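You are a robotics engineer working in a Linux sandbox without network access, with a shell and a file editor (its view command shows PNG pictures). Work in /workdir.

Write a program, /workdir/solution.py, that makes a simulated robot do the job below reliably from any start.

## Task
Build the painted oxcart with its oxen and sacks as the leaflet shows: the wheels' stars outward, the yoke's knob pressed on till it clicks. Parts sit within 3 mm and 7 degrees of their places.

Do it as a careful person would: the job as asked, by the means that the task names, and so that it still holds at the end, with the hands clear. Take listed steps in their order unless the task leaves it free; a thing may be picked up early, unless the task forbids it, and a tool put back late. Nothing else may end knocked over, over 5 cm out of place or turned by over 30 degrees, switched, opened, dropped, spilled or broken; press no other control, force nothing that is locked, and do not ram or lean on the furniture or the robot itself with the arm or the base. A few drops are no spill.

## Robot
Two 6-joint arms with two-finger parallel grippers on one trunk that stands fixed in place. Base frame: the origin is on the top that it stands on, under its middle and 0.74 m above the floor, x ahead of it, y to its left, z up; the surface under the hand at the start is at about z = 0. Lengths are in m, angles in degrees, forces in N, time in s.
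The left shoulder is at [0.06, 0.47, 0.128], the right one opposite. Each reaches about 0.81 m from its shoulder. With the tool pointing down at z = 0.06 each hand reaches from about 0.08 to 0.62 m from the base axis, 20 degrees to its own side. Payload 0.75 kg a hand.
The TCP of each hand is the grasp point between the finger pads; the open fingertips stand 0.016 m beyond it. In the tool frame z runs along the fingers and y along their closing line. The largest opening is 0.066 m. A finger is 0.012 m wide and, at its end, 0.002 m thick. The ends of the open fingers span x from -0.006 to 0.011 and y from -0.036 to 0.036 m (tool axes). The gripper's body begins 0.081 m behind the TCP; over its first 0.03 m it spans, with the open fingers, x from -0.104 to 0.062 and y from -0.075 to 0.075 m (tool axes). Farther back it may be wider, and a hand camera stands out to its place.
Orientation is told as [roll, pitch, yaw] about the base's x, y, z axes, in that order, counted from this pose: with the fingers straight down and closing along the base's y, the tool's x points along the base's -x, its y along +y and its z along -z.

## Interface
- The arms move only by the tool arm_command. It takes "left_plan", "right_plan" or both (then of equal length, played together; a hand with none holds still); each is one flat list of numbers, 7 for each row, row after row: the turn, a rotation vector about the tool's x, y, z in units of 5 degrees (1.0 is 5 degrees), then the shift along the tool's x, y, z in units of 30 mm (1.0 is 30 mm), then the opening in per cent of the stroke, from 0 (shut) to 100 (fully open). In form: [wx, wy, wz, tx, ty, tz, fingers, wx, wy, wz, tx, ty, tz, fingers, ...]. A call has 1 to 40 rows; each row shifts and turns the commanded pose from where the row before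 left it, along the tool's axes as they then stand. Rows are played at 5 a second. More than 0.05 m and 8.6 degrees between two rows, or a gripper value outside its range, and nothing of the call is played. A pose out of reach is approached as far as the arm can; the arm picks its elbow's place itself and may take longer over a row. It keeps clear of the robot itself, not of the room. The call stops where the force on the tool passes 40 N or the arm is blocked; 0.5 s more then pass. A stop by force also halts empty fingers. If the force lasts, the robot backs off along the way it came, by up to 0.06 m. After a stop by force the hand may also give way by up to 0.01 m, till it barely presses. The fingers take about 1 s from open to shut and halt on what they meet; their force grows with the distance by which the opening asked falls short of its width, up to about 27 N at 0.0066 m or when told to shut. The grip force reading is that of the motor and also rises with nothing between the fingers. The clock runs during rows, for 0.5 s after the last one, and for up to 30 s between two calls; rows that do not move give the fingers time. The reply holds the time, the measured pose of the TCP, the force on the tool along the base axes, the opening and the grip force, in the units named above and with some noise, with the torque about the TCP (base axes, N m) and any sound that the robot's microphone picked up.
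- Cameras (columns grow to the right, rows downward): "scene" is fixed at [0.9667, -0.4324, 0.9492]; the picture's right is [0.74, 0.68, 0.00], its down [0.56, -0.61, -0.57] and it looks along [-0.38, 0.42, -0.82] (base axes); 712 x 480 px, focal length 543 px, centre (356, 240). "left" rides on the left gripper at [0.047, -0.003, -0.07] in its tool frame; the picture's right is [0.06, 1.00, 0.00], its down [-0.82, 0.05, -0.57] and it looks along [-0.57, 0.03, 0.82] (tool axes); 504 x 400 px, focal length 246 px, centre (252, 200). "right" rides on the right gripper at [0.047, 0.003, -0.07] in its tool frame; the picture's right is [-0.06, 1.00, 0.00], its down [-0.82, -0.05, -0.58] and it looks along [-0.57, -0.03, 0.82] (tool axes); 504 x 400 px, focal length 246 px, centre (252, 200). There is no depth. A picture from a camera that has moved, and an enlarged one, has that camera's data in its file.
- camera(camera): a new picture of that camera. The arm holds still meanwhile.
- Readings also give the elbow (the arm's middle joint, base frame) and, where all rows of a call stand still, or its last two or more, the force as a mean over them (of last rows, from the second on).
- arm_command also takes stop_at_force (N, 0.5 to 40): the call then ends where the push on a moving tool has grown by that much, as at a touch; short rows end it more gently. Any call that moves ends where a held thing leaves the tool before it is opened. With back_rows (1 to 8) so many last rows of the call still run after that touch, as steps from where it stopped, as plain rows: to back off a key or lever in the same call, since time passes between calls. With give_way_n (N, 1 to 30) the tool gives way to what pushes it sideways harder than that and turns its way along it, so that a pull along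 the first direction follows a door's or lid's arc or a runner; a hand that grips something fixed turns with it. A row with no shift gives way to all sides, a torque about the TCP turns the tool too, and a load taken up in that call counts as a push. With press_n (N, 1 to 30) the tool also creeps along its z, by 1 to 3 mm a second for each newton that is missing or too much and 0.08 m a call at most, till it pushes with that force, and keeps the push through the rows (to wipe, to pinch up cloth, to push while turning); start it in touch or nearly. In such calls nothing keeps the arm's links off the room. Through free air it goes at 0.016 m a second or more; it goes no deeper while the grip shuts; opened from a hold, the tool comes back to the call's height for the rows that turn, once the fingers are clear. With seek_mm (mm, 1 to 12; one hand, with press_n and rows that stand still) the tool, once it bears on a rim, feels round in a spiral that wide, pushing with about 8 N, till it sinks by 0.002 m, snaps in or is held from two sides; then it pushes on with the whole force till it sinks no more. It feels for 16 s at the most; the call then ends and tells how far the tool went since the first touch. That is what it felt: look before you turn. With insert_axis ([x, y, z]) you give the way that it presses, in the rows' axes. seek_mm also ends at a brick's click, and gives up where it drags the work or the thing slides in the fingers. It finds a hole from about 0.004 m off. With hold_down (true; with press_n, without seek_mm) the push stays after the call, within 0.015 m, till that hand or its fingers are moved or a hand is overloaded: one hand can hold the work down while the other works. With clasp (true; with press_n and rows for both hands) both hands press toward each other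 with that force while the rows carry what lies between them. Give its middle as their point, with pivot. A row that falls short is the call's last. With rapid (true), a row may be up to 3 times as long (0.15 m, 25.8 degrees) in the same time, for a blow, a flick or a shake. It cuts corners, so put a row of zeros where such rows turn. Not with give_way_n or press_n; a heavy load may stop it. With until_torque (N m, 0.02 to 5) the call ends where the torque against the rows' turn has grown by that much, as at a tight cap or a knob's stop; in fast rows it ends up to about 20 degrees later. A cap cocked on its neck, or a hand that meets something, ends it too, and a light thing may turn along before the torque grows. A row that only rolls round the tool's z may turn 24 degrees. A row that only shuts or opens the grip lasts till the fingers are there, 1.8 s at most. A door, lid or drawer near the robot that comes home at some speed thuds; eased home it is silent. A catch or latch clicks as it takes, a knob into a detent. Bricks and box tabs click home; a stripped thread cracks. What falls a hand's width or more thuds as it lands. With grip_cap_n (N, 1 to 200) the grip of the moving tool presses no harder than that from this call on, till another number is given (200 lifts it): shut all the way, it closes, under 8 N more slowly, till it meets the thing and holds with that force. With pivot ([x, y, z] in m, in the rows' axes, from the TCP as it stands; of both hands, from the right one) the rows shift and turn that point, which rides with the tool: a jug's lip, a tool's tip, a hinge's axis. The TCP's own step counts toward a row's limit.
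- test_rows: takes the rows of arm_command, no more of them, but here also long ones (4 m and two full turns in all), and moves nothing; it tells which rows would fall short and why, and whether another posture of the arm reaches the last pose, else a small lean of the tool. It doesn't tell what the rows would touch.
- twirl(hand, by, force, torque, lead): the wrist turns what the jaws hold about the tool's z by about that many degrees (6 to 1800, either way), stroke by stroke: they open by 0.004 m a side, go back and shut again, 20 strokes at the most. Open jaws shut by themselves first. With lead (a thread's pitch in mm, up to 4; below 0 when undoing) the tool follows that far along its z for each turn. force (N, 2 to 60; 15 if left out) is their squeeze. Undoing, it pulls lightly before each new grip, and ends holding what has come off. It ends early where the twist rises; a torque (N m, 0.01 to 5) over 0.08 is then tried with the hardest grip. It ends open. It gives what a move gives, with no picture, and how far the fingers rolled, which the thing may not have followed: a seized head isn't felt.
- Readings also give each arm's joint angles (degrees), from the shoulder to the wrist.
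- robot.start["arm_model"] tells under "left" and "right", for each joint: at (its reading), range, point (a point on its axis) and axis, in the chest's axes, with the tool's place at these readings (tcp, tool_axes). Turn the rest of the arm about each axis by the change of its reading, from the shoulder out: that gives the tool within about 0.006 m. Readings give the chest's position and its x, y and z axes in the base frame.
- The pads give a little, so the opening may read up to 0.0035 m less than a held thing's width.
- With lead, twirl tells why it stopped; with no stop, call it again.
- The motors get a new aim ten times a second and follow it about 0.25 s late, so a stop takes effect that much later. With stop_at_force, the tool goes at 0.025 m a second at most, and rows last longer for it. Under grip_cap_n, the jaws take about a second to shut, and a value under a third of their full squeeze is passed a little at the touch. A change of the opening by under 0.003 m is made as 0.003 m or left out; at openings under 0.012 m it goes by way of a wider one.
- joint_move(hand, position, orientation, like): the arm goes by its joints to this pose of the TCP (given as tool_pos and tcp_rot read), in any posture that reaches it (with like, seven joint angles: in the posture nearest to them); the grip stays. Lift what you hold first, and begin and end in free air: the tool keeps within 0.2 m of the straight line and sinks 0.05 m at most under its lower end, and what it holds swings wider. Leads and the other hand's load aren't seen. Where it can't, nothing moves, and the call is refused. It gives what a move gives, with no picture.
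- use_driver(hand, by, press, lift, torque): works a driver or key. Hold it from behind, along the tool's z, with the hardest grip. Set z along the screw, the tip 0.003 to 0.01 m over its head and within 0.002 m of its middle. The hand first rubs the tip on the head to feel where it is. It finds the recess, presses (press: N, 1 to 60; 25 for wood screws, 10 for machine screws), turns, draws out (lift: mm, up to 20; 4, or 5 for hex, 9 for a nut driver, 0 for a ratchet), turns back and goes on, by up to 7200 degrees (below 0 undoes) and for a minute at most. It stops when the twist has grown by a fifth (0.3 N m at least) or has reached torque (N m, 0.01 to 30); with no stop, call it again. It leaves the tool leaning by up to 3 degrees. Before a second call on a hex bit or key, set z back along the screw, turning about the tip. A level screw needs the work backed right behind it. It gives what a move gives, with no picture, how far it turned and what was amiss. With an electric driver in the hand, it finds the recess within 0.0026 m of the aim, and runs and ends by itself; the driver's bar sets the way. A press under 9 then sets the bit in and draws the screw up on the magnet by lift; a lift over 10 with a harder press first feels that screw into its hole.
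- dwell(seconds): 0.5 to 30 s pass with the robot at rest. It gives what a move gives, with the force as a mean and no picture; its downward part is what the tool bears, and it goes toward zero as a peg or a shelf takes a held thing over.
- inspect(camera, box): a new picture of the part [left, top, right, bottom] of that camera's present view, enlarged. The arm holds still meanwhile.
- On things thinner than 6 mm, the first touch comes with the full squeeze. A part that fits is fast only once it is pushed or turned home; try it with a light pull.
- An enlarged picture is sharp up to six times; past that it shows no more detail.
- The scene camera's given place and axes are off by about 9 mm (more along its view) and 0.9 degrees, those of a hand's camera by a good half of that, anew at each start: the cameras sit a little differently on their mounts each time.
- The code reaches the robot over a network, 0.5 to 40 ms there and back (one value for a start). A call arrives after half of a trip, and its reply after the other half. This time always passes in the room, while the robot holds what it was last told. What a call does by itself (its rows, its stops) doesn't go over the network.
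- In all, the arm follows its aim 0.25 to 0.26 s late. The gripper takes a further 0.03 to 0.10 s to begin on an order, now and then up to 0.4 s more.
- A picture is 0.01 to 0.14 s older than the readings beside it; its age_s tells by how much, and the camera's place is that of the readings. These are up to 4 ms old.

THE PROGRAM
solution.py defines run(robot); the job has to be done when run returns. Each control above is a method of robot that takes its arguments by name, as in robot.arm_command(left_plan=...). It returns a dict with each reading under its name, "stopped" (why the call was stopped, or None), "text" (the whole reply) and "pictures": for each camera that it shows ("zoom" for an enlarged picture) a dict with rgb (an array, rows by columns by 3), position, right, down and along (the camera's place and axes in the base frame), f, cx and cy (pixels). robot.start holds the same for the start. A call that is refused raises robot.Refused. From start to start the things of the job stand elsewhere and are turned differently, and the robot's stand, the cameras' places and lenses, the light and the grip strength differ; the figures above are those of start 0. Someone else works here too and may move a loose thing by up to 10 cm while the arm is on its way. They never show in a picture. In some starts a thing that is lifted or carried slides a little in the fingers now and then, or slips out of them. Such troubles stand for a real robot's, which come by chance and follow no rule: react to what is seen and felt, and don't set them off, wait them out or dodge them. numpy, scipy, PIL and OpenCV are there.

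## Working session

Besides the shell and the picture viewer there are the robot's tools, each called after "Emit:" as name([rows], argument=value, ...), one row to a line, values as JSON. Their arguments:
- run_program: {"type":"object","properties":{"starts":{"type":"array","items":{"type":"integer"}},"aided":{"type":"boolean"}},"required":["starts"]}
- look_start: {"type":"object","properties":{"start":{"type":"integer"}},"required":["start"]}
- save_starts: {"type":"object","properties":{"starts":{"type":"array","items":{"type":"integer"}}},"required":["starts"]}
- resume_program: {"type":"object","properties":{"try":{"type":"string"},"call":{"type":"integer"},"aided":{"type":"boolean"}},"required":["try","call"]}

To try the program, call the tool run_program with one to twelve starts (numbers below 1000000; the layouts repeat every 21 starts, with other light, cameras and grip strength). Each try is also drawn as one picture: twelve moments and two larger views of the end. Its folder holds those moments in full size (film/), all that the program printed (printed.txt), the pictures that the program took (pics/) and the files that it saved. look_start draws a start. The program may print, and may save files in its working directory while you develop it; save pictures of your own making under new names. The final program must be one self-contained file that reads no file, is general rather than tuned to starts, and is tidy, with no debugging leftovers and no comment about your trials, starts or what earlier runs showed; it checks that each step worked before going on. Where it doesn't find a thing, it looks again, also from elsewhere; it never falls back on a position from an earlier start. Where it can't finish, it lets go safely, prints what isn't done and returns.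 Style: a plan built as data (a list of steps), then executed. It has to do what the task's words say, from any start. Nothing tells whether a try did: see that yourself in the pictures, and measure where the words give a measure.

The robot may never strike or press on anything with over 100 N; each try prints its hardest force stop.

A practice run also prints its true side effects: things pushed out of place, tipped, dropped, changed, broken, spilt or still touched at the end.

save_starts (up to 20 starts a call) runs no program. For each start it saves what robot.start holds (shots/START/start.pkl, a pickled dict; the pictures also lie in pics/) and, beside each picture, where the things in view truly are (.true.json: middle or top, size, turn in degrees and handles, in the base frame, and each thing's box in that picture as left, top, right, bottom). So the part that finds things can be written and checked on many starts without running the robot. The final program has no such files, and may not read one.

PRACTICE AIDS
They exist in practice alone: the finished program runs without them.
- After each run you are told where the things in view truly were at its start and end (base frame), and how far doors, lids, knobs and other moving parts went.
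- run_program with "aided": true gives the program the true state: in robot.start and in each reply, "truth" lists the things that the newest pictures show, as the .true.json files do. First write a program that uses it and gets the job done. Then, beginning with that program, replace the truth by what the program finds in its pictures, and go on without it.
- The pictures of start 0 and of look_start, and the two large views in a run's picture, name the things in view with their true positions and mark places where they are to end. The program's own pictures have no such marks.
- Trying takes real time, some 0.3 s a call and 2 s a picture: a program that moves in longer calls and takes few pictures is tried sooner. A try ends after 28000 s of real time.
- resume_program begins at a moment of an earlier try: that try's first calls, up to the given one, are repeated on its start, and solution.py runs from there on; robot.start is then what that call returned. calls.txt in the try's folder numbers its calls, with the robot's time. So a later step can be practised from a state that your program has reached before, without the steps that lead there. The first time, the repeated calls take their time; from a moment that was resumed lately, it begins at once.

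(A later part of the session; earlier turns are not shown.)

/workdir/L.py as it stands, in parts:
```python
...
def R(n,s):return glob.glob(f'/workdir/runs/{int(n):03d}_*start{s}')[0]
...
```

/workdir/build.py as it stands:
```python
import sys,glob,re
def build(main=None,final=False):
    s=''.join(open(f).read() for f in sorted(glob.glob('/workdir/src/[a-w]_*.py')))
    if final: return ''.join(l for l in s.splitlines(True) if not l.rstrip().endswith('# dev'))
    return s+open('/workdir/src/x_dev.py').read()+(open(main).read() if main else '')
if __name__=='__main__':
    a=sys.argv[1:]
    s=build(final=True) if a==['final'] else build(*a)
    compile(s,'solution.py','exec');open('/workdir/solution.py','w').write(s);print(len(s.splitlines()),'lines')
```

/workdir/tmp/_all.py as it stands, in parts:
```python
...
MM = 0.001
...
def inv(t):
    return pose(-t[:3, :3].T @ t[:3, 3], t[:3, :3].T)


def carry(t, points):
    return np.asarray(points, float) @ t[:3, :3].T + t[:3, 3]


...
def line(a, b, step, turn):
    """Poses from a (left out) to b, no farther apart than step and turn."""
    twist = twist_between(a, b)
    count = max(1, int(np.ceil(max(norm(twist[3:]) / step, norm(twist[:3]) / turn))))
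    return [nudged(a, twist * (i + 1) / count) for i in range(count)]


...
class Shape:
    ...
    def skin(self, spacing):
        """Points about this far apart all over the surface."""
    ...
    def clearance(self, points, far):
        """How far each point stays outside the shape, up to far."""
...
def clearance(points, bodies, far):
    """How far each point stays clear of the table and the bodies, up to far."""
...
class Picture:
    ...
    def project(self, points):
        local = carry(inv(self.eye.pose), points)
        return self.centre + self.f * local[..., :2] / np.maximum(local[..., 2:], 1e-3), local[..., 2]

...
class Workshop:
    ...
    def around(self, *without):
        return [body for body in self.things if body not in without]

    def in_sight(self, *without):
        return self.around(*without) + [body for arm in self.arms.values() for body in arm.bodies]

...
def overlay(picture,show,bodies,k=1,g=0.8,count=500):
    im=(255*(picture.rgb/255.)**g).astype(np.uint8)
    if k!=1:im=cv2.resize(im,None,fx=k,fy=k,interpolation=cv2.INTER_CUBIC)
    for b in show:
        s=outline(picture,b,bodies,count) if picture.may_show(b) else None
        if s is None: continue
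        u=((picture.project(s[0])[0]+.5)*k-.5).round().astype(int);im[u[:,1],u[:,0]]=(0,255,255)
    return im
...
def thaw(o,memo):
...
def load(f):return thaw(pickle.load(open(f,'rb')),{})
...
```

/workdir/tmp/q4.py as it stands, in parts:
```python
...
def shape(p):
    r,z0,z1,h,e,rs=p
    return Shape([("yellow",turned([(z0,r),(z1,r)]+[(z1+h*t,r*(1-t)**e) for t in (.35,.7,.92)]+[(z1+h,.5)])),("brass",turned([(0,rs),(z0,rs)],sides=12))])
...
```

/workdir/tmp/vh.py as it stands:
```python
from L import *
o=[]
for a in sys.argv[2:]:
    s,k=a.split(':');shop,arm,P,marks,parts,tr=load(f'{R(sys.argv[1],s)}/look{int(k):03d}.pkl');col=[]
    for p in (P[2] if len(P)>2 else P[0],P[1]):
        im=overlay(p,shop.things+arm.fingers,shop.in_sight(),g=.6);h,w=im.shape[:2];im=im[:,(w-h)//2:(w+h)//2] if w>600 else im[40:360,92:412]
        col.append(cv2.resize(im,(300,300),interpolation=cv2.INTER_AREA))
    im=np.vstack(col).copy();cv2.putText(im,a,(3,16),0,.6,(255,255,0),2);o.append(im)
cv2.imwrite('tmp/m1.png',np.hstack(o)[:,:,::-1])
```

View /workdir/tmp/m1.png

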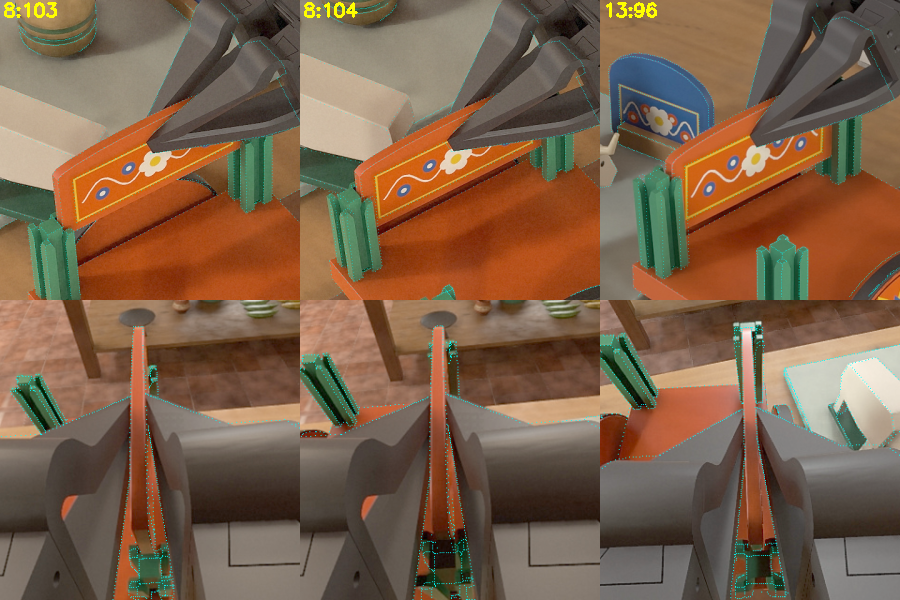

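```bash
cd /workdir && W=420 ./S 32 9 11 15
```

```text
== 032_start11 <pleaflet> <pleaflet> <pleaflet> <pleaflet> <pleaflet> <pbed> <pbed>
310 L28 PUT left wheel L 0.38: 32.4 31.8 32.5 31.9 33.6 33.9 32.6 34.5 31.6 32.6 33.7 0.1 => 0d 0.5 0.1 1.2
532 L47 PUT right wheel R 1.45: -0.5 => 0d 0.5 0.2 1.5
604 L55 PUT left linchpin L 0.69: 16.5 1.1 => 4d -0.6 0.2 1.0
684 L63 PUT right linchpin R 0.55: 1.1 => 4d -0.8 0.0 0.8
756 L70 PUT front left stake L 0.38: 0.1 => 0d 0.2 -0.1 0.3
822 L77 PUT front right stake R 1.33: 0.2 => 0d -0.3 0.5 0.3
888 L84 PUT rear left stake L 0.28: 12.2 12.1 0.4 => 0d 0.4 0.1 0.6
984 L93 PUT rear right stake R 0.52: -0.4 => 0d -0.4 0.0 -0.4
1054 L100 PUT left side L 0.41: 0.3 => 1d -1.2 -0.0 -0.1
1129 L108 PUT right side HAND R 14.31: <1130 L108 TROUBLE the left arm has no clear way>
1133 L108 PUT right side HAND R 13.12: <1135 L108 TROUBLE the left arm has no clear way>
1138 L108 PUT right side HAND R 13.18:
1159 L111 PUT right side L 2.55: 2.3 => 0d 1.2 0.5 1.6
1232 L119 PUT front gate L 1.44: 0.6 => 0d -0.2 -0.4 -0.1
1307 L127 PUT rear gate R 1.09: 7.1 12.7 16.1 22.0 26.1 32.3 35.6 2.1 => 1d -0.8 -0.2 -0.1
1508 L142 PUT front sack L 0.79: 1.0 0.4 0.3 => 0d -0.3 -0.4 0.3
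1588 L151 PUT rear sack R 0.96: 0.2 0.3 0.3 => 1d -0.3 -0.6 0.2
1643 L157 GET white ox STOP white ox R 9.35:
1665 L160 PUT white ox STOP white ox R 3.5: 1.7 => 0d 0.7 0.2 1.7
1696 L164 GET white ox STOP white ox R 3.06:
1714 L167 PUT white ox STOP white ox R 3.0: 2.4 => 0d -0.4 -0.2 1.4
1746 L171 GET white ox STOP white ox R 3.62:
1764 L174 PUT white ox STOP white ox R 3.23: 1.6 => 0d -0.6 0.6 1.8
1795 L178 GET white ox STOP white ox R 3.59:
1816 L181 PUT white ox STOP white ox R 3.33: 0.8 => 1d 1.6 1.5 1.9
1850 L185 GET white ox STOP white ox R 4.82:
1869 L188 PUT white ox STOP white ox R 3.29: 0.7 => 0d 0.1 2.1 1.3
1900 L192 GET white ox STOP white ox R 3.36:
1920 L195 PUT white ox STOP white ox R 3.08: 1.4 => 1d 0.9 0.1 1.3
1950 L199 GET white ox STOP white ox R 3.86:
1968 L202 PUT white ox STOP white ox R 3.6: 1.8 => 0d -0.2 0.5 1.8
1997 L206 GET white ox STOP white ox R 4.18:
2015 L209 PUT white ox STOP white ox R 3.07: 0.6 => 1d 0.0 -0.1 0.6
2048 L213 GET white ox STOP white ox R 3.87:
2066 L216 PUT white ox STOP white ox R 3.57: 0.9 => 1d 1.4 1.3 0.9
2096 L220 GET white ox STOP white ox R 4.48:
2115 L223 PUT white ox STOP white ox R 3.3: 1.3 => 0d -1.2 -0.5 1.4
2148 L227 GET white ox STOP white ox R 4.0:
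2166 L230 PUT white ox STOP white ox R 3.0: 0.8 => 0d -1.4 1.0 1.1
2196 L234 GET white ox STOP white ox R 3.86:
2215 L237 PUT white ox STOP white ox R 3.37: 0.9 => 0d 0.8 0.7 1.0
2247 L241 GET white ox STOP white ox R 4.8:
2265 L244 PUT white ox STOP white ox R 3.62: 1.7 => 0d -0.3 -0.3 1.2
2297 L248 GET white ox STOP white ox R 4.21:
2315 L251 PUT white ox STOP white ox R 3.71: 2.0 => 0d 0.7 0.8 1.9
2348 L255 GET white ox STOP white ox R 4.97:
2370 L258 PUT white ox STOP white ox R 3.59: 1.2 => 0d 0.1 2.0 1.0 <pleaflet> <2432 L263 end 5095.19>
== 032_start15 <pleaflet> <pbed>
207 L24 PUT left wheel L 0.55: 0.1 => 0d 1.1 -0.5 2.2
281 L33 PUT right wheel R 0.44: 0.8 => 0d 0.6 -0.6 1.9
349 L41 PUT left linchpin L 0.36: 1.0 => 4d -0.6 -0.6 1.0
420 L48 PUT right linchpin R 0.82: 1.6 => 4d -0.8 -0.1 1.0
494 L55 PUT front left stake L 0.42: -1.0 => 0d -0.8 -0.5 -0.0
571 L62 PUT front right stake R 0.77: -0.2 => 0d -0.4 0.2 -0.3
637 L69 PUT rear left stake L 0.23: -0.2 => 0d 0.0 0.4 -0.7
705 L76 PUT rear right stake R 0.25: 0.0 => 0d -0.2 0.3 -1.2
770 L83 PUT left side L 0.67: 1.0 => 0d -0.2 -0.4 1.7
843 L91 PUT right side R 0.8: 1.4 => 2d -1.1 1.7 -0.8
912 L99 PUT front gate L 0.67: 0.7 => 1d -0.4 1.4 -0.5
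986 L107 PUT rear gate R 0.59: -2.3 52.4 -0.7 => 0d -0.1 2.0 -0.9
1118 L118 PUT front sack L 0.61: -0.0 0.4 0.6 => 1d -0.6 1.7 0.2
1204 L127 PUT rear sack R 0.97: 0.5 0.2 -0.1 => 1d 0.1 0.6 -1.0
1293 L136 PUT white ox R 3.72: 32.0 <1314 L139 HEARD stopped in row 5 (right hand): the force on the tool passed its limit> <1314 L139 TROUBLE the right arm was stopped: stopped in row 5 (right hand): the force>
1320 L139 PUT white ox R 4.67: 6.4 0.9 => 0d -0.2 -0.3 1.4
1384 L147 PUT black ox L 1.47: 7.0 6.6 1.1 => 0d 0.1 -1.4 0.1 <pbed>
1498 L157 PUT yoke R 2.18: 5.3 11.0 23.4 <1554 L162 TROUBLE the yoke can't be set in from this grip>
1559 L162 PUT yoke STOP yoke R 8.47: 0.2 => 1d -1.5 0.2 -0.1
1590 L166 GET yoke R 5.41: <1607 L168 TROUBLE the jaws didn't get hold of the yoke>
1617 L168 GET yoke R 6.04: <1635 L170 TROUBLE the jaws didn't get hold of the yoke>
1645 L170 GET yoke R 6.32: <1662 L172 TROUBLE the jaws didn't get hold of the yoke>
1672 L172 GET yoke R 6.51: <1690 L174 TROUBLE the jaws didn't get hold of the yoke>
1700 L174 GET yoke R 6.47: <1717 L176 TROUBLE the jaws didn't get hold of the yoke>
1727 L176 GET yoke R 6.99: <1745 L178 TROUBLE the jaws didn't get hold of the yoke>
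1755 L178 GET yoke R 7.2: <1772 L180 TROUBLE the jaws didn't get hold of the yoke>
1782 L180 GET yoke R 7.51: <1799 L182 TROUBLE the jaws didn't get hold of the yoke>
1809 L182 GET yoke R 7.54: <1827 L184 TROUBLE the jaws didn't get hold of the yoke>
1837 L184 GET yoke R 7.32: <1854 L186 TROUBLE the jaws didn't get hold of the yoke> <1854 L186 ! crash Traceback (most recent call last):> <1855 L186 end 3293.22>
== 032_start9 <87 L12 ! lost linchpin> <pleaflet> <pleaflet> <pbed>
237 L27 PUT left wheel L 0.6: -0.4 => 0d -0.3 0.8 0.1
301 L35 PUT right wheel R 0.37: 28.2 0.4 => 0d 0.3 0.4 1.4
394 L44 PUT left linchpin L 0.85: 0.8 => 4d -0.7 -0.3 0.8
475 L51 PUT right linchpin R 0.59: 1.2 => 4d -0.7 -0.1 2.4
551 L58 PUT front left stake L 0.67: 11.4 0.8 => 0d 0.3 0.5 0.3
631 L66 PUT front right stake R 0.6: 4.2 0.7 => 0d -0.2 0.6 0.2
714 L74 PUT rear left stake L 0.31: 11.9 0.6 => 0d 0.4 0.3 0.6
792 L82 PUT rear right stake R 0.29: 0.1 => 1d 0.1 0.3 -0.2
850 L89 PUT left side L 3.56: 2.2 => 1d -1.1 -0.7 -0.6
926 L97 PUT right side R 0.69: 53.5 2.5 => 0d -0.1 0.5 0.1
1012 L106 PUT front gate R 3.31: -0.1 => 1d -0.6 -0.9 -0.9
1088 L114 PUT rear gate L 0.84: -0.1 => 1d 0.3 -1.1 0.1
1139 L119 GET front sack R 1.48: <1151 L121 ! lost sack> <1151 L121 TROUBLE the sack isn't where it should be>
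1192 L125 PUT front sack R 1.08: 0.1 => 1d -0.9 -0.9 0.1
1254 L132 PUT rear sack L 0.78: 0.3 => 1d -1.0 -0.9 0.3
1291 L136 GET white ox STOP white ox R 9.3:
1310 L139 PUT white ox STOP white ox R 8.12: 1.3 => 0d -0.3 -0.4 1.1
1361 L146 PUT white ox R 3.86: 1.8 => 0d -0.2 1.1 1.4 <pbed>
1446 L154 PUT black ox L 5.33: 5.3 4.9 3.7 7.5 5.2 2.0 => 0d -1.1 -0.6 1.0 <pbed> <pbed>
1605 L165 GET yoke HAND R 27.63:
1627 L168 PUT yoke HAND R 26.3:
1653 L171 PUT yoke HAND L 17.21:
1675 L174 PUT yoke HAND R 26.14:
1696 L177 PUT yoke HAND L 16.15:
1721 L180 PUT yoke HAND R 26.35:
1746 L183 PUT yoke HAND L 16.87:
1768 L186 PUT yoke HAND R 25.67:
1793 L189 PUT yoke HAND L 16.35:
1814 L192 PUT yoke HAND R 25.88:
1839 L195 PUT yoke HAND L 16.78:
1863 L198 PUT yoke HAND R 26.15:
1889 L201 PUT yoke HAND L 16.32:
1914 L204 PUT yoke HAND R 25.94:
1935 L207 PUT yoke HAND L 16.13:
1958 L210 PUT yoke HAND R 25.94:
1983 L213 PUT yoke HAND L 15.87:
2008 L216 PUT yoke HAND R 26.0:
2029 L219 PUT yoke HAND L 16.76:
2050 L222 PUT yoke HAND R 25.89:
2071 L225 PUT yoke HAND L 16.6:
2094 L228 PUT yoke HAND R 25.96:
2115 L231 PUT yoke HAND L 17.44:
2141 L234 PUT yoke HAND R 26.05:
2165 L237 PUT yoke HAND L 16.38:
2186 L240 PUT yoke HAND R 25.95:
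2212 L243 PUT yoke HAND L 16.68:
2237 L246 PUT yoke HAND R 25.88:
2262 L249 PUT None HAND L 11.65:
2283 L252 PUT None STOP yoke R 3.27: 0.7 => 0d 1.3 0.2 0.9 <pleaflet> <pleaflet> <2348 L258 end 4754.18>
```

```bash
cd /workdir && cat > G <<'E'
#!/bin/sh
# G run start from to [pattern]
awk -F'[][]' -v a=$3 -v b=$4 '{split($2,x," "); if (x[1]>=a && x[1]<=b) print}' runs/$(printf %03d $1)_start$2/out.txt | grep -E "${5:-.}" | sed 's/  */ /g' | cut -c1-${W:-170}
E
chmod +x G; ./G 32 15 1293 1320 'STEP|try|feed|in hand'; ./G 32 15 1470 1640 'STEP|try|grasp|in hand|left at'; ./py tmp/vh.py 32 15:139 15:160 15:162 15:168
```

```text
[1293 1126] in hand [-4.31 0.16 -0.33 2.01 2.93 0.34]
[1293 1126] STEP PUT white ox R 3.72 z [ 0.63 0.19 -0.75] x [-0.77 0.04 -0.64]
[1299 1133] feed 31.24 [3.25 2.26 0.01] [ 1.31 -0.43 -0.56]
[1300 1134] feed 31.54 [3.77 2.62 0.01] [ 1.38 -0.7 -0.45]
[1301 1136] feed 32.62 [4.17 3.16 0.01] [ 1.83 -1.16 -0.46]
[1305 1138] feed 32.52 [2.97 3.83 0.01] [ 1.66 -0.92 -0.05]
[1306 1140] feed 31.89 [1.26 3.21 0.01] [ 1.61 -0.83 -0.22]
[1307 1141] feed 31.1 [-0.16 2.72 0.01] [ 1.02 -0.38 0.07]
[1308 1143] feed 31.56 [0.88 2.22 0.01] [ 1.02 -0.6 -0.33]
[1309 1144] feed 31.7 [1.68 2.57 0.01] [ 1.13 -0.77 -0.12]
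[1310 1146] feed 31.76 [2.61 2.89 0.01] [ 1.4 -0.73 -0.12]
[1313 1146] try 1 32.04 [2.44 2.88 0.01] [ 1.46 -0.59 -0.13] in hand [ 0.36 -0.03 0.26 0.03 -0.33 0.08]
[1320 1150] STEP PUT white ox R 4.67 z [ 0.63 0.2 -0.75] x [-0.77 0.03 -0.64]
[1476 1281] STEP GET yoke R 5.56 z [ 0.07 0.64 -0.76] x [0.09 0.76 0.64]
[1492 1302] grasp miss [-0.39 -0.19 -0.88] width 12.2 13.0
[1498 1305] in hand [-0.14 -0.01 0.11 -1.02 -0.04 -0.69]
[1498 1305] STEP PUT yoke R 2.18 z [ 0.07 0.64 -0.76] x [0.08 0.76 0.64]
[1527 1336] try 1 5.3 [0.31 0.48 0. ] [ 5.58 -1.28 0.14] in hand [-0.39 4.81 -0.88 2.1 0.04 -1.45]
[1545 1353] try 2 10.99 [0.46 0.53 0. ] [ 8.07 -1.7 0.48] in hand [-0.02 12.91 -1.27 6.21 -0.29 -5.97]
[1553 1361] try 3 23.41 [3.11 1.86 0.01] [ 1.32 -0.77 -0.46] in hand [ 0.16 13.49 -0.91 6.38 -0.26 -6.14]
[1559 1365] STEP PUT yoke STOP yoke R 8.47 z [-0.34 0.29 -0.89] x [-0.68 0.59 0.45]
[1578 1385] try 1 0.23 [-1.49 0.15 -0. ] [-0.32 0.77 -0.2 ] in hand [-0.93 0.16 0.12 0.25 0.41 -0.15]
[1586 1392] left at [ 0.34 -0.53 0.14 -1.47 0.21 -0.14]
[1590 1392] STEP GET yoke R 5.41 z [ 0.09 0.76 -0.64] x [-0.07 -0.64 -0.77]
[1606 1412] grasp miss [ 18.96 -13.59 15.18] width 0.0 13.0
[1617 1417] STEP GET yoke R 6.04 z [ 0.29 0.58 -0.76] x [-0.34 -0.69 -0.64]
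[1634 1446] grasp miss [10.99 5.13 17.15] width 0.0 19.0
```

View /workdir/tmp/m1.png

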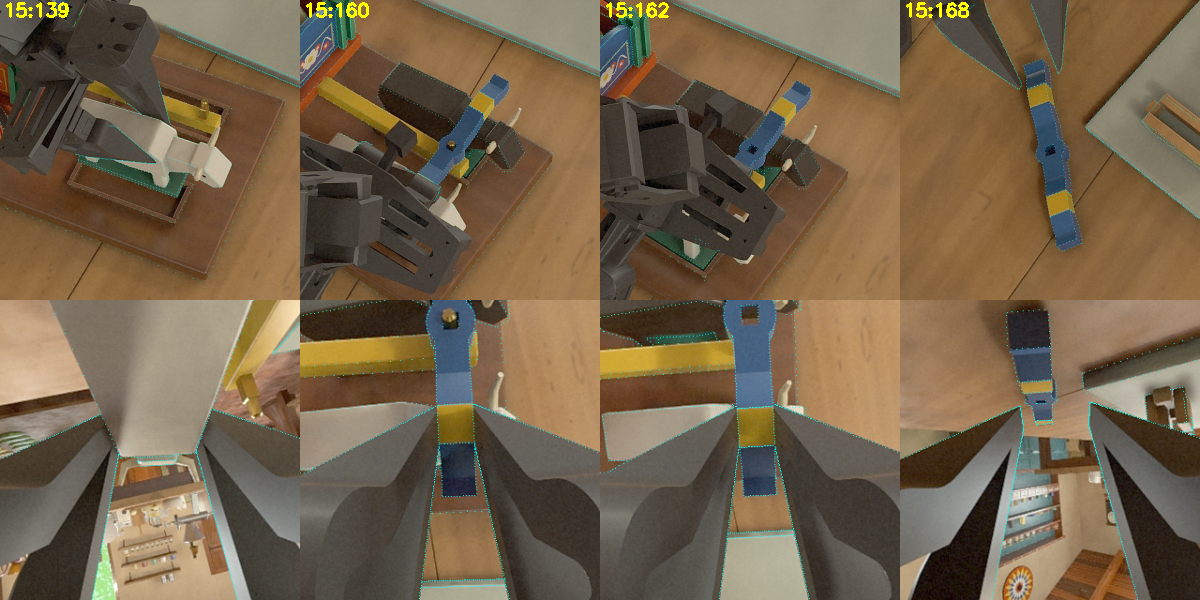

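```bash
cd /workdir && awk '($1>=1294 && $1<=1324) || ($1>=1591 && $1<=1607) || ($1>=1618 && $1<=1634 && $1%3==0)' runs/032_start15/trace.txt | sed 's/  */ /g' | cut -c1-175; grep -n "JOINT_LOW\|JOINT_HIGH" src/a_geom.py; sed -n '/^def joints_for/,/^def [a-z_]*(.*):$/p' src/a_geom.py; ./py -c "
import pickle;s=pickle.load(open('shots/0/start.pkl','rb'));m=s['arm_model']['right'];print(m if not isinstance(m,dict) else {k:(v if k!='joints' else [j['range'] for j in v]) for k,v in m.items()})" | cut -c1-600
```

```text
1294 right [527.72 -21.85 123.79] [ 49.94 42.92 -36.04 -29.92 50.67 63.14] w 0.027 32.8 F [16.5, 20.2, -0.8] b [ 0.14 1.43 -1.8 0.36 1.05 -0.67] 
1298 right [526.87 -20.29 119.54] [ 50.27 43.02 -35.31 -30.7 49.91 63.53] w 0.027 33.1 F [1.8, 3.3, 3.8] b [ 0.12 1.25 -1.73 0.25 1.01 -0.48] 
1299 right [529.99 -20.98 120.04] [ 50.04 43.1 -35.31 -31.07 49.31 64.7 ] w 0.027 32.9 F [2.8, 5.3, 12.5] b [ 0.14 1.19 -1.53 0.24 0.71 -0.37] 
1300 right [530.21 -20.7 120.35] [ 50.06 43.02 -35.1 -31.35 48.98 64.86] w 0.027 33.6 F [-3.8, -6.1, 13.3] b [ 0.08 1.01 -1.86 0.36 0.83 -0.31] 
1301 right [530.04 -20.71 121.35] [ 50.1 42.57 -34.21 -31.95 48.07 65.64] w 0.027 33.0 F [10.7, 11.5, 22.6] b [ 0.03 0.79 -2.15 0.41 0.89 -0.22] 
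1305 right [529.61 -19.95 121.29] [ 50.09 42.74 -34.56 -31.55 48.43 65.06] w 0.027 33.5 F [-3.6, -6.8, 16.5] b [-0. 0.47 -2.19 0.28 0.7 0.08] 
1306 right [527.97 -20.52 120.67] [ 50.21 42.48 -34.03 -31.77 48.41 65.51] w 0.027 33.6 F [12.1, 12.8, 27.4] b [-0.03 0.17 -2.15 0.23 0.37 0.29] 
1307 right [527.17 -20.26 119.98] [ 50.24 42.78 -34.71 -31.11 49.26 64.45] w 0.027 32.8 F [-9.9, -14.0, 16.8] b [-0.02 -0.15 -1.98 0.15 0.13 0.59] 
1308 right [527.85 -20.78 120.45] [ 50.28 42.83 -34.81 -31.6 49.41 65.03] w 0.027 33.0 F [1.1, 5.0, 26.3] b [-0. -0.45 -2.02 0.26 0.13 0.57] 
1309 right [528.49 -20.55 120.58] [ 50.22 42.8 -34.68 -31.64 49.03 64.93] w 0.027 33.5 F [2.4, 5.0, 27.8] b [ 0.03 -0.74 -2.13 0.22 0.21 0.71] 
1310 right [529.47 -20.57 120.58] [ 50.08 42.83 -34.71 -31.43 48.79 64.88] w 0.027 33.2 F [-7.3, -7.7, 27.0] b [ 0.04 -1.06 -2.23 0.2 0.21 0.79] 
1314 right [529.93 -20.44 121.49] [ 49.99 42.56 -34.14 -31.68 47.91 65.99] w 0.027 33.2 F [-8.3, -10.2, -0.7] b [ 0.02 -1.38 -2.39 0.27 0.2 0.8 ] stopped in row 5 (right hand)
1315 right [528.88 -22.02 121.58] [ 49.99 42.08 -33.27 -31.94 47.6 65.84] w 0.027 33.2 F [11.2, 15.4, 10.6] b [ 0.02 -1.38 -2.39 0.27 0.2 0.8 ] 
1316 right [527.48 -23.24 121.48] [ 49.98 41.63 -32.5 -31.87 47.35 65.64] w 0.027 33.1 F [14.3, 16.9, 10.5] b [ 0.02 -1.38 -2.39 0.27 0.2 0.8 ] 
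1321 right [523.42 -28.03 95.84] [ 50.15 43.69 -32.74 -31.58 49.65 62.16] w 0.027 33.2 F [-13.5, -17.8, 0.5] b [ 0.02 -1.38 -2.39 0.27 0.2 0.8 ] 
1591 right [ 255.26 -401.45 69.19] [ 65.77 -9.96 62.9 -57.2 66.73 146.46] w 0.027 0.1 F [2.4, 2.1, 5.0] b [-0.26 -0.23 0.05 1.16 0.14 -0.92] 
1595 right [ 259.04 -405.08 55.51] [ 63.86 -7.08 63.69 -58.76 63.72 148.28] w 0.027 0.0 F [-0.7, 2.9, 4.5] b [-0.23 -0.42 0.04 0.96 0.09 -0.73] 
1596 right [ 261.92 -409.64 43.98] [ 62.68 -4.09 64.79 -61.64 61.49 150.78] w 0.027 0.1 F [-0.2, 3.8, 5.6] b [-0.24 -0.65 -0.12 0.57 0.08 -0.34] 
1600 right [ 262.31 -409.65 42.73] [ 62.47 -3.85 64.83 -61.79 61.12 151.03] w 0.027 0.2 F [0.2, 3.7, 5.0] b [-0.02 -0.92 -0.17 0.18 0.32 -0.08] 
1601 right [ 263.72 -411.46 43.15] [ 62.29 -3.82 65.27 -62.87 61.12 151.49] w 0.027 0.0 F [1.5, 6.1, 3.2] b [ 0.37 -1.31 -0.48 0.57 0.71 -0.47] 
1602 right [ 264.01 -412.53 44.11] [ 62.05 -4.09 65.28 -62.79 61.27 151.23] w 0.027 0.0 F [-0.3, 2.1, 4.9] b [ 0.76 -1.7 -0.73 0.96 1.1 -0.86] 
1603 right [ 264.83 -413.13 44.88] [ 61.8 -4.48 65.48 -63.19 61.1 151.12] w 0.027 0.1 F [0.7, 3.9, 5.0] b [ 1.15 -2.09 -0.97 1.35 1.49 -1.25] 
1604 right [ 265.06 -414.78 46.5 ] [ 61.86 -5.13 66.07 -63.92 61.18 151.48] w 0.027 0.1 F [0.4, 3.9, 6.2] b [ 1.54 -2.48 -1.13 1.74 1.88 -1.64] 
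1605 right [ 269.98 -409.69 46.88] [ 61.2 -4.4 64.93 -64.42 60.82 152.13] w 0.027 0.0 F [-4.9, -6.7, 2.9] b [ 1.93 -2.5 -1.07 2.07 2.27 -2.03] 
1606 right [ 270.1 -409.97 46.6 ] [ 61.04 -4.43 64.95 -64.43 60.68 151.97] w 0.0 24.7 F [-4.6, -3.9, -0.6] b [ 2.32 -2.5 -1.44 2.21 2.5 -2.42] 
1607 right [ 270.1 -409.97 46.6 ] [ 61.04 -4.43 64.95 -64.43 60.68 151.97] w 0.027 0.0 F [-0.1, -2.9, 0.4] b [ 2.32 -2.5 -1.44 2.21 2.5 -2.42] 
1623 right [ 299.63 -456.26 64.79] [ -15.96 6.55 34.7 25.59 79.24 -146.96] w 0.0331 0.2 F [3.1, -1.3, 5.1] b [ 2.23 -2.5 -1.64 2.4 2.5 -2.22] 
1629 right [ 301.12 -450.79 37.71] [ -15.77 9.6 37.24 27.95 73.11 -150.12] w 0.0331 0.0 F [3.2, -0.8, 4.7] b [ 2.5 -2.5 -0.75 2.4 2.5 -1.18] 
1632 right [ 308.2 -455.29 40.08] [ -15.86 9.59 35.88 27.21 73.18 -150.69] w 0.0331 0.0 F [-6.7, 0.9, 2.2] b [ 2.5 -2.5 0.01 2.5 2.5 -0.53] 
111:JOINT_LOW = np.array([-100, -60, -80, -150, 15, -160]) * DEG
112:JOINT_HIGH = np.array([100, 67, 70, 150, 118, 160]) * DEG
def joints_for(shoulder, tools):
    """Joint angles (elbow up, wrist bent down) and shoulder-wrist span for tool poses."""
    tools = np.asarray(tools)
    w = tools[..., :3, 3] - WRIST * tools[..., :3, 2] - shoulder
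    span = norm(w)
    d = np.clip(span, 0.05, UPPER_ARM + FOREARM - 1e-6)
    q1 = np.arctan2(w[..., 1], w[..., 0])
    lift = np.arccos((UPPER_ARM ** 2 + d ** 2 - FOREARM ** 2) / (2 * UPPER_ARM * d))
    inner = np.arccos((UPPER_ARM ** 2 + FOREARM ** 2 - d ** 2) / (2 * UPPER_ARM * FOREARM))
    q2 = np.arctan2(np.hypot(w[..., 0], w[..., 1]), w[..., 2]) - lift - UPPER_BEND
    q3 = np.pi / 2 - inner + UPPER_BEND
    s1, c1, s, c = np.sin(q1), np.cos(q1), np.sin(q2 + q3), np.cos(q2 + q3)
    fore = np.stack([np.stack([c1 * c, s1 * c, -s], -1), np.stack([-s1, c1, 0 * s], -1),
                     np.stack([c1 * s, s1 * s, c], -1)], -2)
    m = fore @ tools[..., :3, :3] @ FLANGE.T
    q4 = np.arctan2(m[..., 1, 0], -m[..., 2, 0])
    q5 = np.arccos(np.clip(m[..., 0, 0], -1, 1))
    q6 = np.arctan2(m[..., 0, 1], m[..., 0, 2])
    return np.stack([q1, q2, q3, q4, q5, q6], -1), span


def read_joints(reply, hand):
{'at': [51.67, 16.27, 0.0, 67.44, 0.01, 97.26, 51.57], 'range': [[-175.0, 175.0], [-104.0, 70.0], [0.0, 0.0], [2.0, 178.0], [-175.0, 175.0], [-105.0, 126.0], [-175.0, 175.0]], 'point': [[0.06, -0.47, -0.048], [0.06, -0.47, 0.0], [0.06, -0.47, 0.0], [0.1476, -0.3592, 0.2713], [0.2709, -0.2033, 0.2932], [0.3325, -0.1253, 0.3042], [0.3314, -0.1267, 0.1995]], 'axis': [[0.0, 0.0, 1.0], [-0.7845, 0.6202, 0.0], [0.0, 0.0, 0.0], [-0.7845, 0.6202, 0.0], [0.6164, 0.7798, 0.1096], [-0.7845, 0.6201, 0.0002], [-0.0106, -0.0132, -0.9999]], 'slides': [False, False, False, False, False, False, False], 'tcp': 
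```

```bash
cd /workdir && sed -n '1589,1593p' runs/032_start15/calls.txt | cut -c1-250; awk '($1>=1583 && $1<=1591)' runs/032_start15/trace.txt | sed 's/  */ /g' | cut -c1-175; grep -l "short\|out of reach" runs/*/printed.txt runs/*/out.txt 2>/dev/null | head; cat > tmp/q12.py <<'E'
from L import *
shop,arm,P,marks,parts,tr=load(R(32,15)+'/look139.pkl')
for b in arm.bodies[:4]+[arm.held]:
    pts=carry(b.pose,b.shape.skin(2*MM))
    r=[(o.shape.clearance(carry(inv(o.pose),pts),0.03),o) for o in shop.around(arm.held)]
    for c,o in sorted(r,key=lambda t:t[0].min())[:2]:print(b.kind,o.kind,round(c.min()/MM,1),'tool',carry(inv(arm.tool.pose),pts[c.argmin()])/MM,'bed',carry(inv(shop.bed.pose),pts[c.argmin()])/MM)
im=overlay(P[0],shop.things+arm.bodies[:4],shop.in_sight(),g=.6);cv2.imwrite('tmp/m1.png',im[:,:,::-1])
E
./py tmp/q12.py
```

```text
1589 1392.0 s inspect
1590 1392.2 s inspect
1591 1400.6 s arm_command
1592 1400.6 s inspect
1593 1400.6 s camera
1583 right [ 343.21 -486.13 64.1 ] [-10.01 11.72 22.24 11.23 81.08 28.43] w 0.0212 0.1 F [-0.9, 0.4, -7.5] b [-0.23 -0.25 0. 1.17 0.11 -0.92] 
1591 right [ 255.26 -401.45 69.19] [ 65.77 -9.96 62.9 -57.2 66.73 146.46] w 0.027 0.1 F [2.4, 2.1, 5.0] b [-0.26 -0.23 0.05 1.16 0.14 -0.92] 
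finger -1 bed 30.0 tool [-25.7 -39.7 -50. ] bed [  78.82 -100.33  166.56]
finger -1 left tray 30.0 tool [-25.7 -39.7 -50. ] bed [  78.82 -100.33  166.56]
finger 1 bed 24.2 tool [11.7  18.7   4.51] bed [ 85.55 -30.17 113.53]
finger 1 left tray 30.0 tool [-25.04  20.34 -48.26] bed [ 78.82 -41.1  176.55]
palm stake 25.6 tool [ 24.   -12.66 -87.14] bed [ 16.65 -73.61 167.38]
palm sack 29.1 tool [ 24.    51.62 -97.27] bed [  9.33 -12.12 187.42]
lens stake 5.8 tool [ 63.  11. -72.] bed [ -3.21 -43.4  135.7 ]
lens gate 11.4 tool [ 63.  11. -72.] bed [ -3.21 -43.4  135.7 ]
white ox bed 19.4 tool [25.86 13.23 64.56] bed [114.16 -24.57  58.88]
white ox left tray 30.0 tool [ 63.   -13.02 -23.1 ] bed [ 29.02 -59.41  94.8 ]Traceback (most recent call last):
  File "/workdir/tmp/q12.py", line 7, in <module>
    im=overlay(P[0],shop.things+arm.bodies[:4],shop.in_sight(),g=.6);cv2.imwrite('tmp/m1.png',im[:,:,::-1])
  File "/workdir/tmp/_all.py", line 2247, in overlay
    s=outline(picture,b,bodies,count) if picture.may_show(b) else None
      ~~~~~~~^^^^^^^^^^^^^^^^^^^^^^^^
  File "/workdir/tmp/_all.py", line 591, in outline
    points = a[k] + (b - a)[k] * ((along - lengths[k]) / np.diff(lengths)[k])[:, None]
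             ~^^^
IndexError: index -1 is out of bounds for axis 0 with size 0
```

View /workdir/tmp/m1.png

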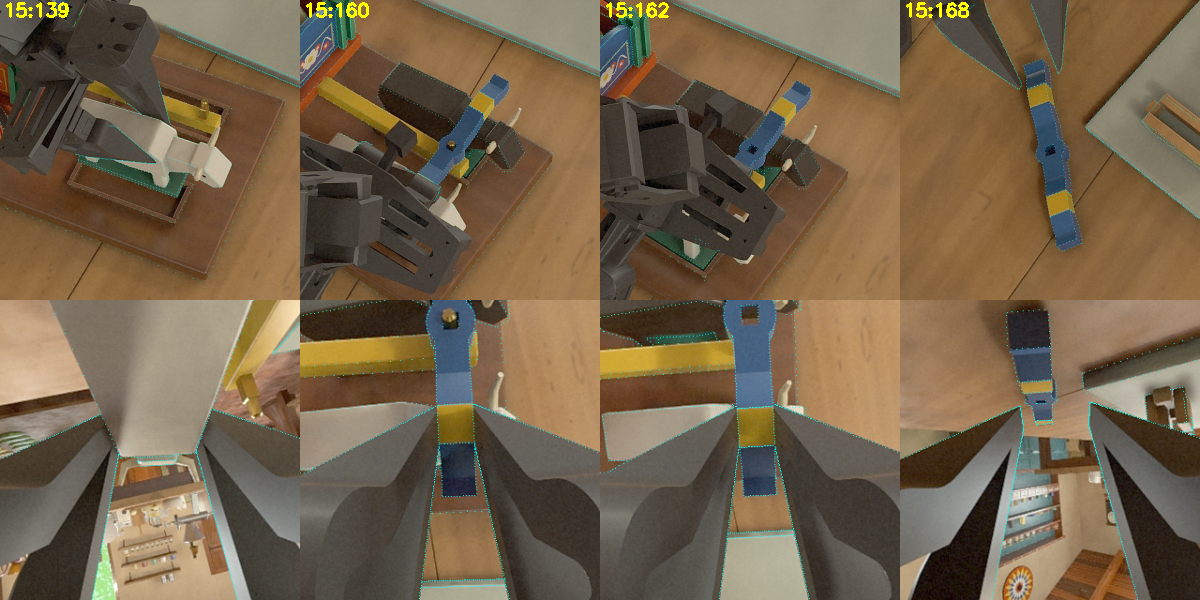

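```bash
cd /workdir && sed -n '/^def outline/,/^def [a-z_]*(.*):$/p' src/d_see.py; grep -h "mount" runs/032_start*/out.txt | cut -d']' -f2- | sed 's/  */ /g' | paste - - | cut -c1-140
```

```text
def outline(picture, body, bodies, count=260):
    """Points on the edges of a body that should show: place, outward normal, paints on both sides."""
    e = body.shape.edges
    e = e[np.isin(body.shape.paints[e[:, 12].astype(int)], list(PAINTS))]
    view = carry(inv(body.pose), picture.eye.pose[:3, 3]) - e[:, :3]
    front_a, front_b = (e[:, 6:9] * view).sum(1) > 0, (e[:, 9:12] * view).sum(1) > 0
    e = e[(front_a != front_b) | (front_a & ((e[:, 6:9] * e[:, 9:12]).sum(1) < 0.5))]
    a, b = carry(body.pose, e[:, :3]), carry(body.pose, e[:, 3:6])
    lengths = np.r_[0, np.cumsum(norm(np.cross(b - a, unit(a - picture.eye.pose[:3, 3]))))]
    along = (np.arange(count * 12) + 0.5) / (count * 12) * lengths[-1]
    k = np.searchsorted(lengths, along) - 1
    points = a[k] + (b - a)[k] * ((along - lengths[k]) / np.diff(lengths)[k])[:, None]
    pixels, depth = picture.project(points)
    keep = np.flatnonzero(picture.shows(pixels, 5) & (depth > 0.02))
    if len(keep) < 3:
        return None
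    spacing = lengths[-1] / (count * 12) * picture.f / np.median(depth[keep])
    keep = keep[::max(1, len(keep) // count, int(2 / spacing))]
    points, pixels, depth, k = points[keep], pixels[keep], depth[keep], k[keep]
    tangent = unit(picture.project(points + 1e-4 * unit(b - a)[k])[0] - pixels)
    normals = tangent[:, ::-1] * [1, -1]
    bodies = [body] + [other for other in bodies if other is not body]
    n = len(points)
    sides = picture.cast(np.vstack([pixels - normals * 0.05, pixels + normals * 0.05,
                                    pixels - normals * 2.5, pixels + normals * 2.5]), bodies)
    d, which, paint, facing = (v.reshape(4, n, *v.shape[1:]) for v in sides)
    own = body.shape.paints[e[k, 12].astype(int)]
    mine = (which[:2] == 0) & (paint[:2] == own) & (np.abs(d[:2] - depth) < 0.6 * MM)
    inner, rows = np.where(mine[0], 0, 1), np.arange(n)
    outer = 1 - inner
    normals[inner == 1] *= -1
    flat = ((facing[0] * facing[1]).sum(1) > 0.7) | (own == "finger")
    keep = mine.any(0) & (d[:2].min(0) > depth - 0.6 * MM) & ~(flat & (paint[0] == paint[1]))
    keep &= paint[2 + inner, rows] == own
    return points[keep], normals[keep], own[keep], paint[2 + outer, rows][keep]


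def find_edges(picture, points, normals, inner, outer, reach):
 mount left 0.93 [ 39.43 -6.46 -62.7 ]	 mount right 0.92 [ 44.82 5.32 -76.05]
 mount left 0.9 [ 52.57 -2.81 -75.25]	 mount right 0.86 [ 55.05 -0.38 -80.31]
 mount left 0.97 [ 46.16 -3.25 -64.63]	 mount right 0.9 [ 53.56 1.83 -81.2 ]
 mount left 0.95 [ 45.76 -0.5 -69.43]	 mount right 0.97 [ 44.69 3.51 -66.53]
 mount left 0.95 [ 49.18 -4.27 -70.23]	 mount right 0.96 [ 46.27 0.2 -66.65]
 mount left 0.96 [ 54.37 -7.3 -63.75]	 mount right 0.95 [ 48.85 3.16 -67.35]
 mount left 0.94 [ 46.7 -1.9 -69.3]	 mount right 0.96 [ 48.42 2.57 -69.02]
 mount left 0.96 [ 45.23 -2.13 -68.97]	 mount right 0.94 [ 52.95 4.49 -67.95]
 mount left 0.94 [ 42.07 -2.19 -67.9 ]	 mount right 0.96 [ 43.53 1.9 -67.44]
 mount left 0.91 [ 47.1 -0.99 -76.43]	 mount right 0.93 [ 50.75 5.49 -70.83]
 mount left 0.94 [ 45.81 -8.69 -60.61]	 mount right 0.91 [ 46.15 6.19 -77.9 ]
 mount left 0.97 [ 38.19 -4.01 -49.29]	 mount right 0.93 [ 54.16 4.75 -71.53]
```

```bash
cd /workdir && sed -n '/^def wire/,/^def /p' L.py | head -12; cat > tmp/q12.py <<'E'
from L import *
o=[]
for k in (139,141,160):
    shop,arm,P,marks,parts,tr=load(R(32,15)+f'/look{k}.pkl');p=P[0]
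    c=p.project(carry(arm.tool.pose,np.array([45,0,-78])*MM))[0];im=(255*(p.rgb/255.)**.5).astype(np.uint8)
    im=cv2.resize(im,None,fx=2,fy=2,interpolation=cv2.INTER_CUBIC)
    for b in arm.bodies[3:4]:
        e=b.shape.edges;A,B=(p.project(carry(b.pose,e[:,i:i+3]))[0]*2 for i in (0,3))
        for u,v in zip(A,B):cv2.line(im,tuple(u.astype(int)),tuple(v.astype(int)),(0,255,255),1)
    c=np.clip(c*2,170,p.size*2-170).astype(int);o.append(im[c[1]-170:c[1]+170,c[0]-170:c[0]+170])
cv2.imwrite('tmp/m1.png',np.hstack(o)[:,:,::-1])
E
./py tmp/q12.py
```

```text
def wire(p,bodies,g=.55):
    im=(255*(p.rgb/255.)**g).astype(np.uint8)
    for b in bodies:
        for e in b.shape.edges:
            u=p.project(carry(b.pose,e[:6].reshape(2,3)))[0].round().astype(int);cv2.line(im,tuple(u[0].tolist()),tuple(u[1].tolist()),(0,255,255),1)
    return im
class Fake:
    def __init__(s,n):s.start=pickle.load(open(f'/workdir/shots/{n}/start.pkl','rb'))
    def camera(s,camera):return s.start
    def inspect(s,camera,box):
        p=dict(s.start['pictures'][camera]);h,w=p['rgb'].shape[:2];k=w/(box[2]-box[0])
        p.update(rgb=cv2.warpAffine(np.asarray(p['rgb']),np.array([[k,0,(.5-box[0])*k-.5],[0,k,(.5-box[1])*k-.5]]),(w,h),flags=cv2.INTER_CUBIC),f=p['f']*k,cx=(p['cx']-box[0])*k,cy=(p['cy']-box[1])*k)
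```

View /workdir/tmp/m1.png

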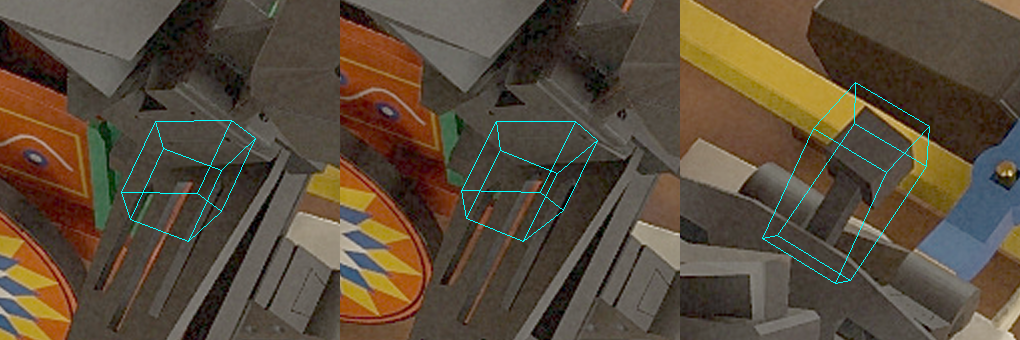

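```bash
cd /workdir && ./G 32 9 1385 1606 '! push|STEP|left at' ; ./G 32 9 1535 1606 '\] +push' | awk 'NR%3==0'; cat > tmp/q13.py <<'E'
from L import *
run=R(32,9);last=None
for k in list(range(88,170,1)):
    try:tr=pickle.load(open(f'{run}/look{k:03d}.pkl','rb'))[-1];tr=thaw(tr,{})
    except Exception as e:continue
    T=tr if isinstance(tr,list) else sum([v if isinstance(v,list) else v.get('things',[]) for v in tr.values()],[])
    z=max([t['middle'][2] for t in T if 'stake' in t['name']]+[0])
    if z>0.1 and (last is None or abs(z-last)>.0015):print(k,z);last=z
E
./py tmp/q13.py; ./py tmp/vh.py 32 9:156 9:162 9:163 9:167 11:29 11:33
```

```text
[1392 1273] left at [ 0.08 0.1 -0.07 -0.16 1.1 1.35]
[1398 1273] ! push bed right [-15. -88. 10.] [-3.11 24.81 0.02] 6.19 [-0.08 0.48 -0.87] [-0.15 0.86 0.48]
[1423 1302] STEP GET black ox L 7.58 z [ 0.53 -0.14 -0.84] x [-0.84 -0.22 -0.49]
[1446 1335] STEP PUT black ox L 5.33 z [ 0.52 -0.09 -0.85] x [-0.84 -0.21 -0.5 ]
[1552 1424] left at [-0.05 -0.04 0.1 -1.11 -0.61 1. ]
[1558 1424] ! push bed left [60. 88. 10.] [ 10.27 -59.12 -0.05] 9.03 [ 0.37 -0.31 -0.87] [0.64 0.77 0. ]
[1577 1445] ! push bed right [-142. -88. 10.] [-4.95 59.8 0.05] 10.32 [-0.24 0.42 -0.87] [-0.44 0.76 0.48]
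[1605 1478] STEP GET yoke HAND R 27.63 z [ 0.24 0.74 -0.63] x [-0.52 0.64 0.56]
[1570 1439] push 30.0 [ 10.99 -18.36 -1.22] 49.38 [ 9.37 -36.63 28.74]
[1588 1466] push 20.0 [-1.24 11.12 -3.97] 58.57 [ 6.55 -36.29 23.15]
[1594 1470] push 50.0 [-5.36 43.17 -5.91] 25.27 [ 0.1 -34.9 40.08]
[1600 1474] push 71.38 [-4.61 64.92 -4.49] 1.57 [ -4.31 -32.17 52.24]Traceback (most recent call last):
  File "/workdir/tmp/q13.py", line 7, in <module>
    z=max([t['middle'][2] for t in T if 'stake' in t['name']]+[0])
           ~^^^^^^^^^^
KeyError: 'middle'
```

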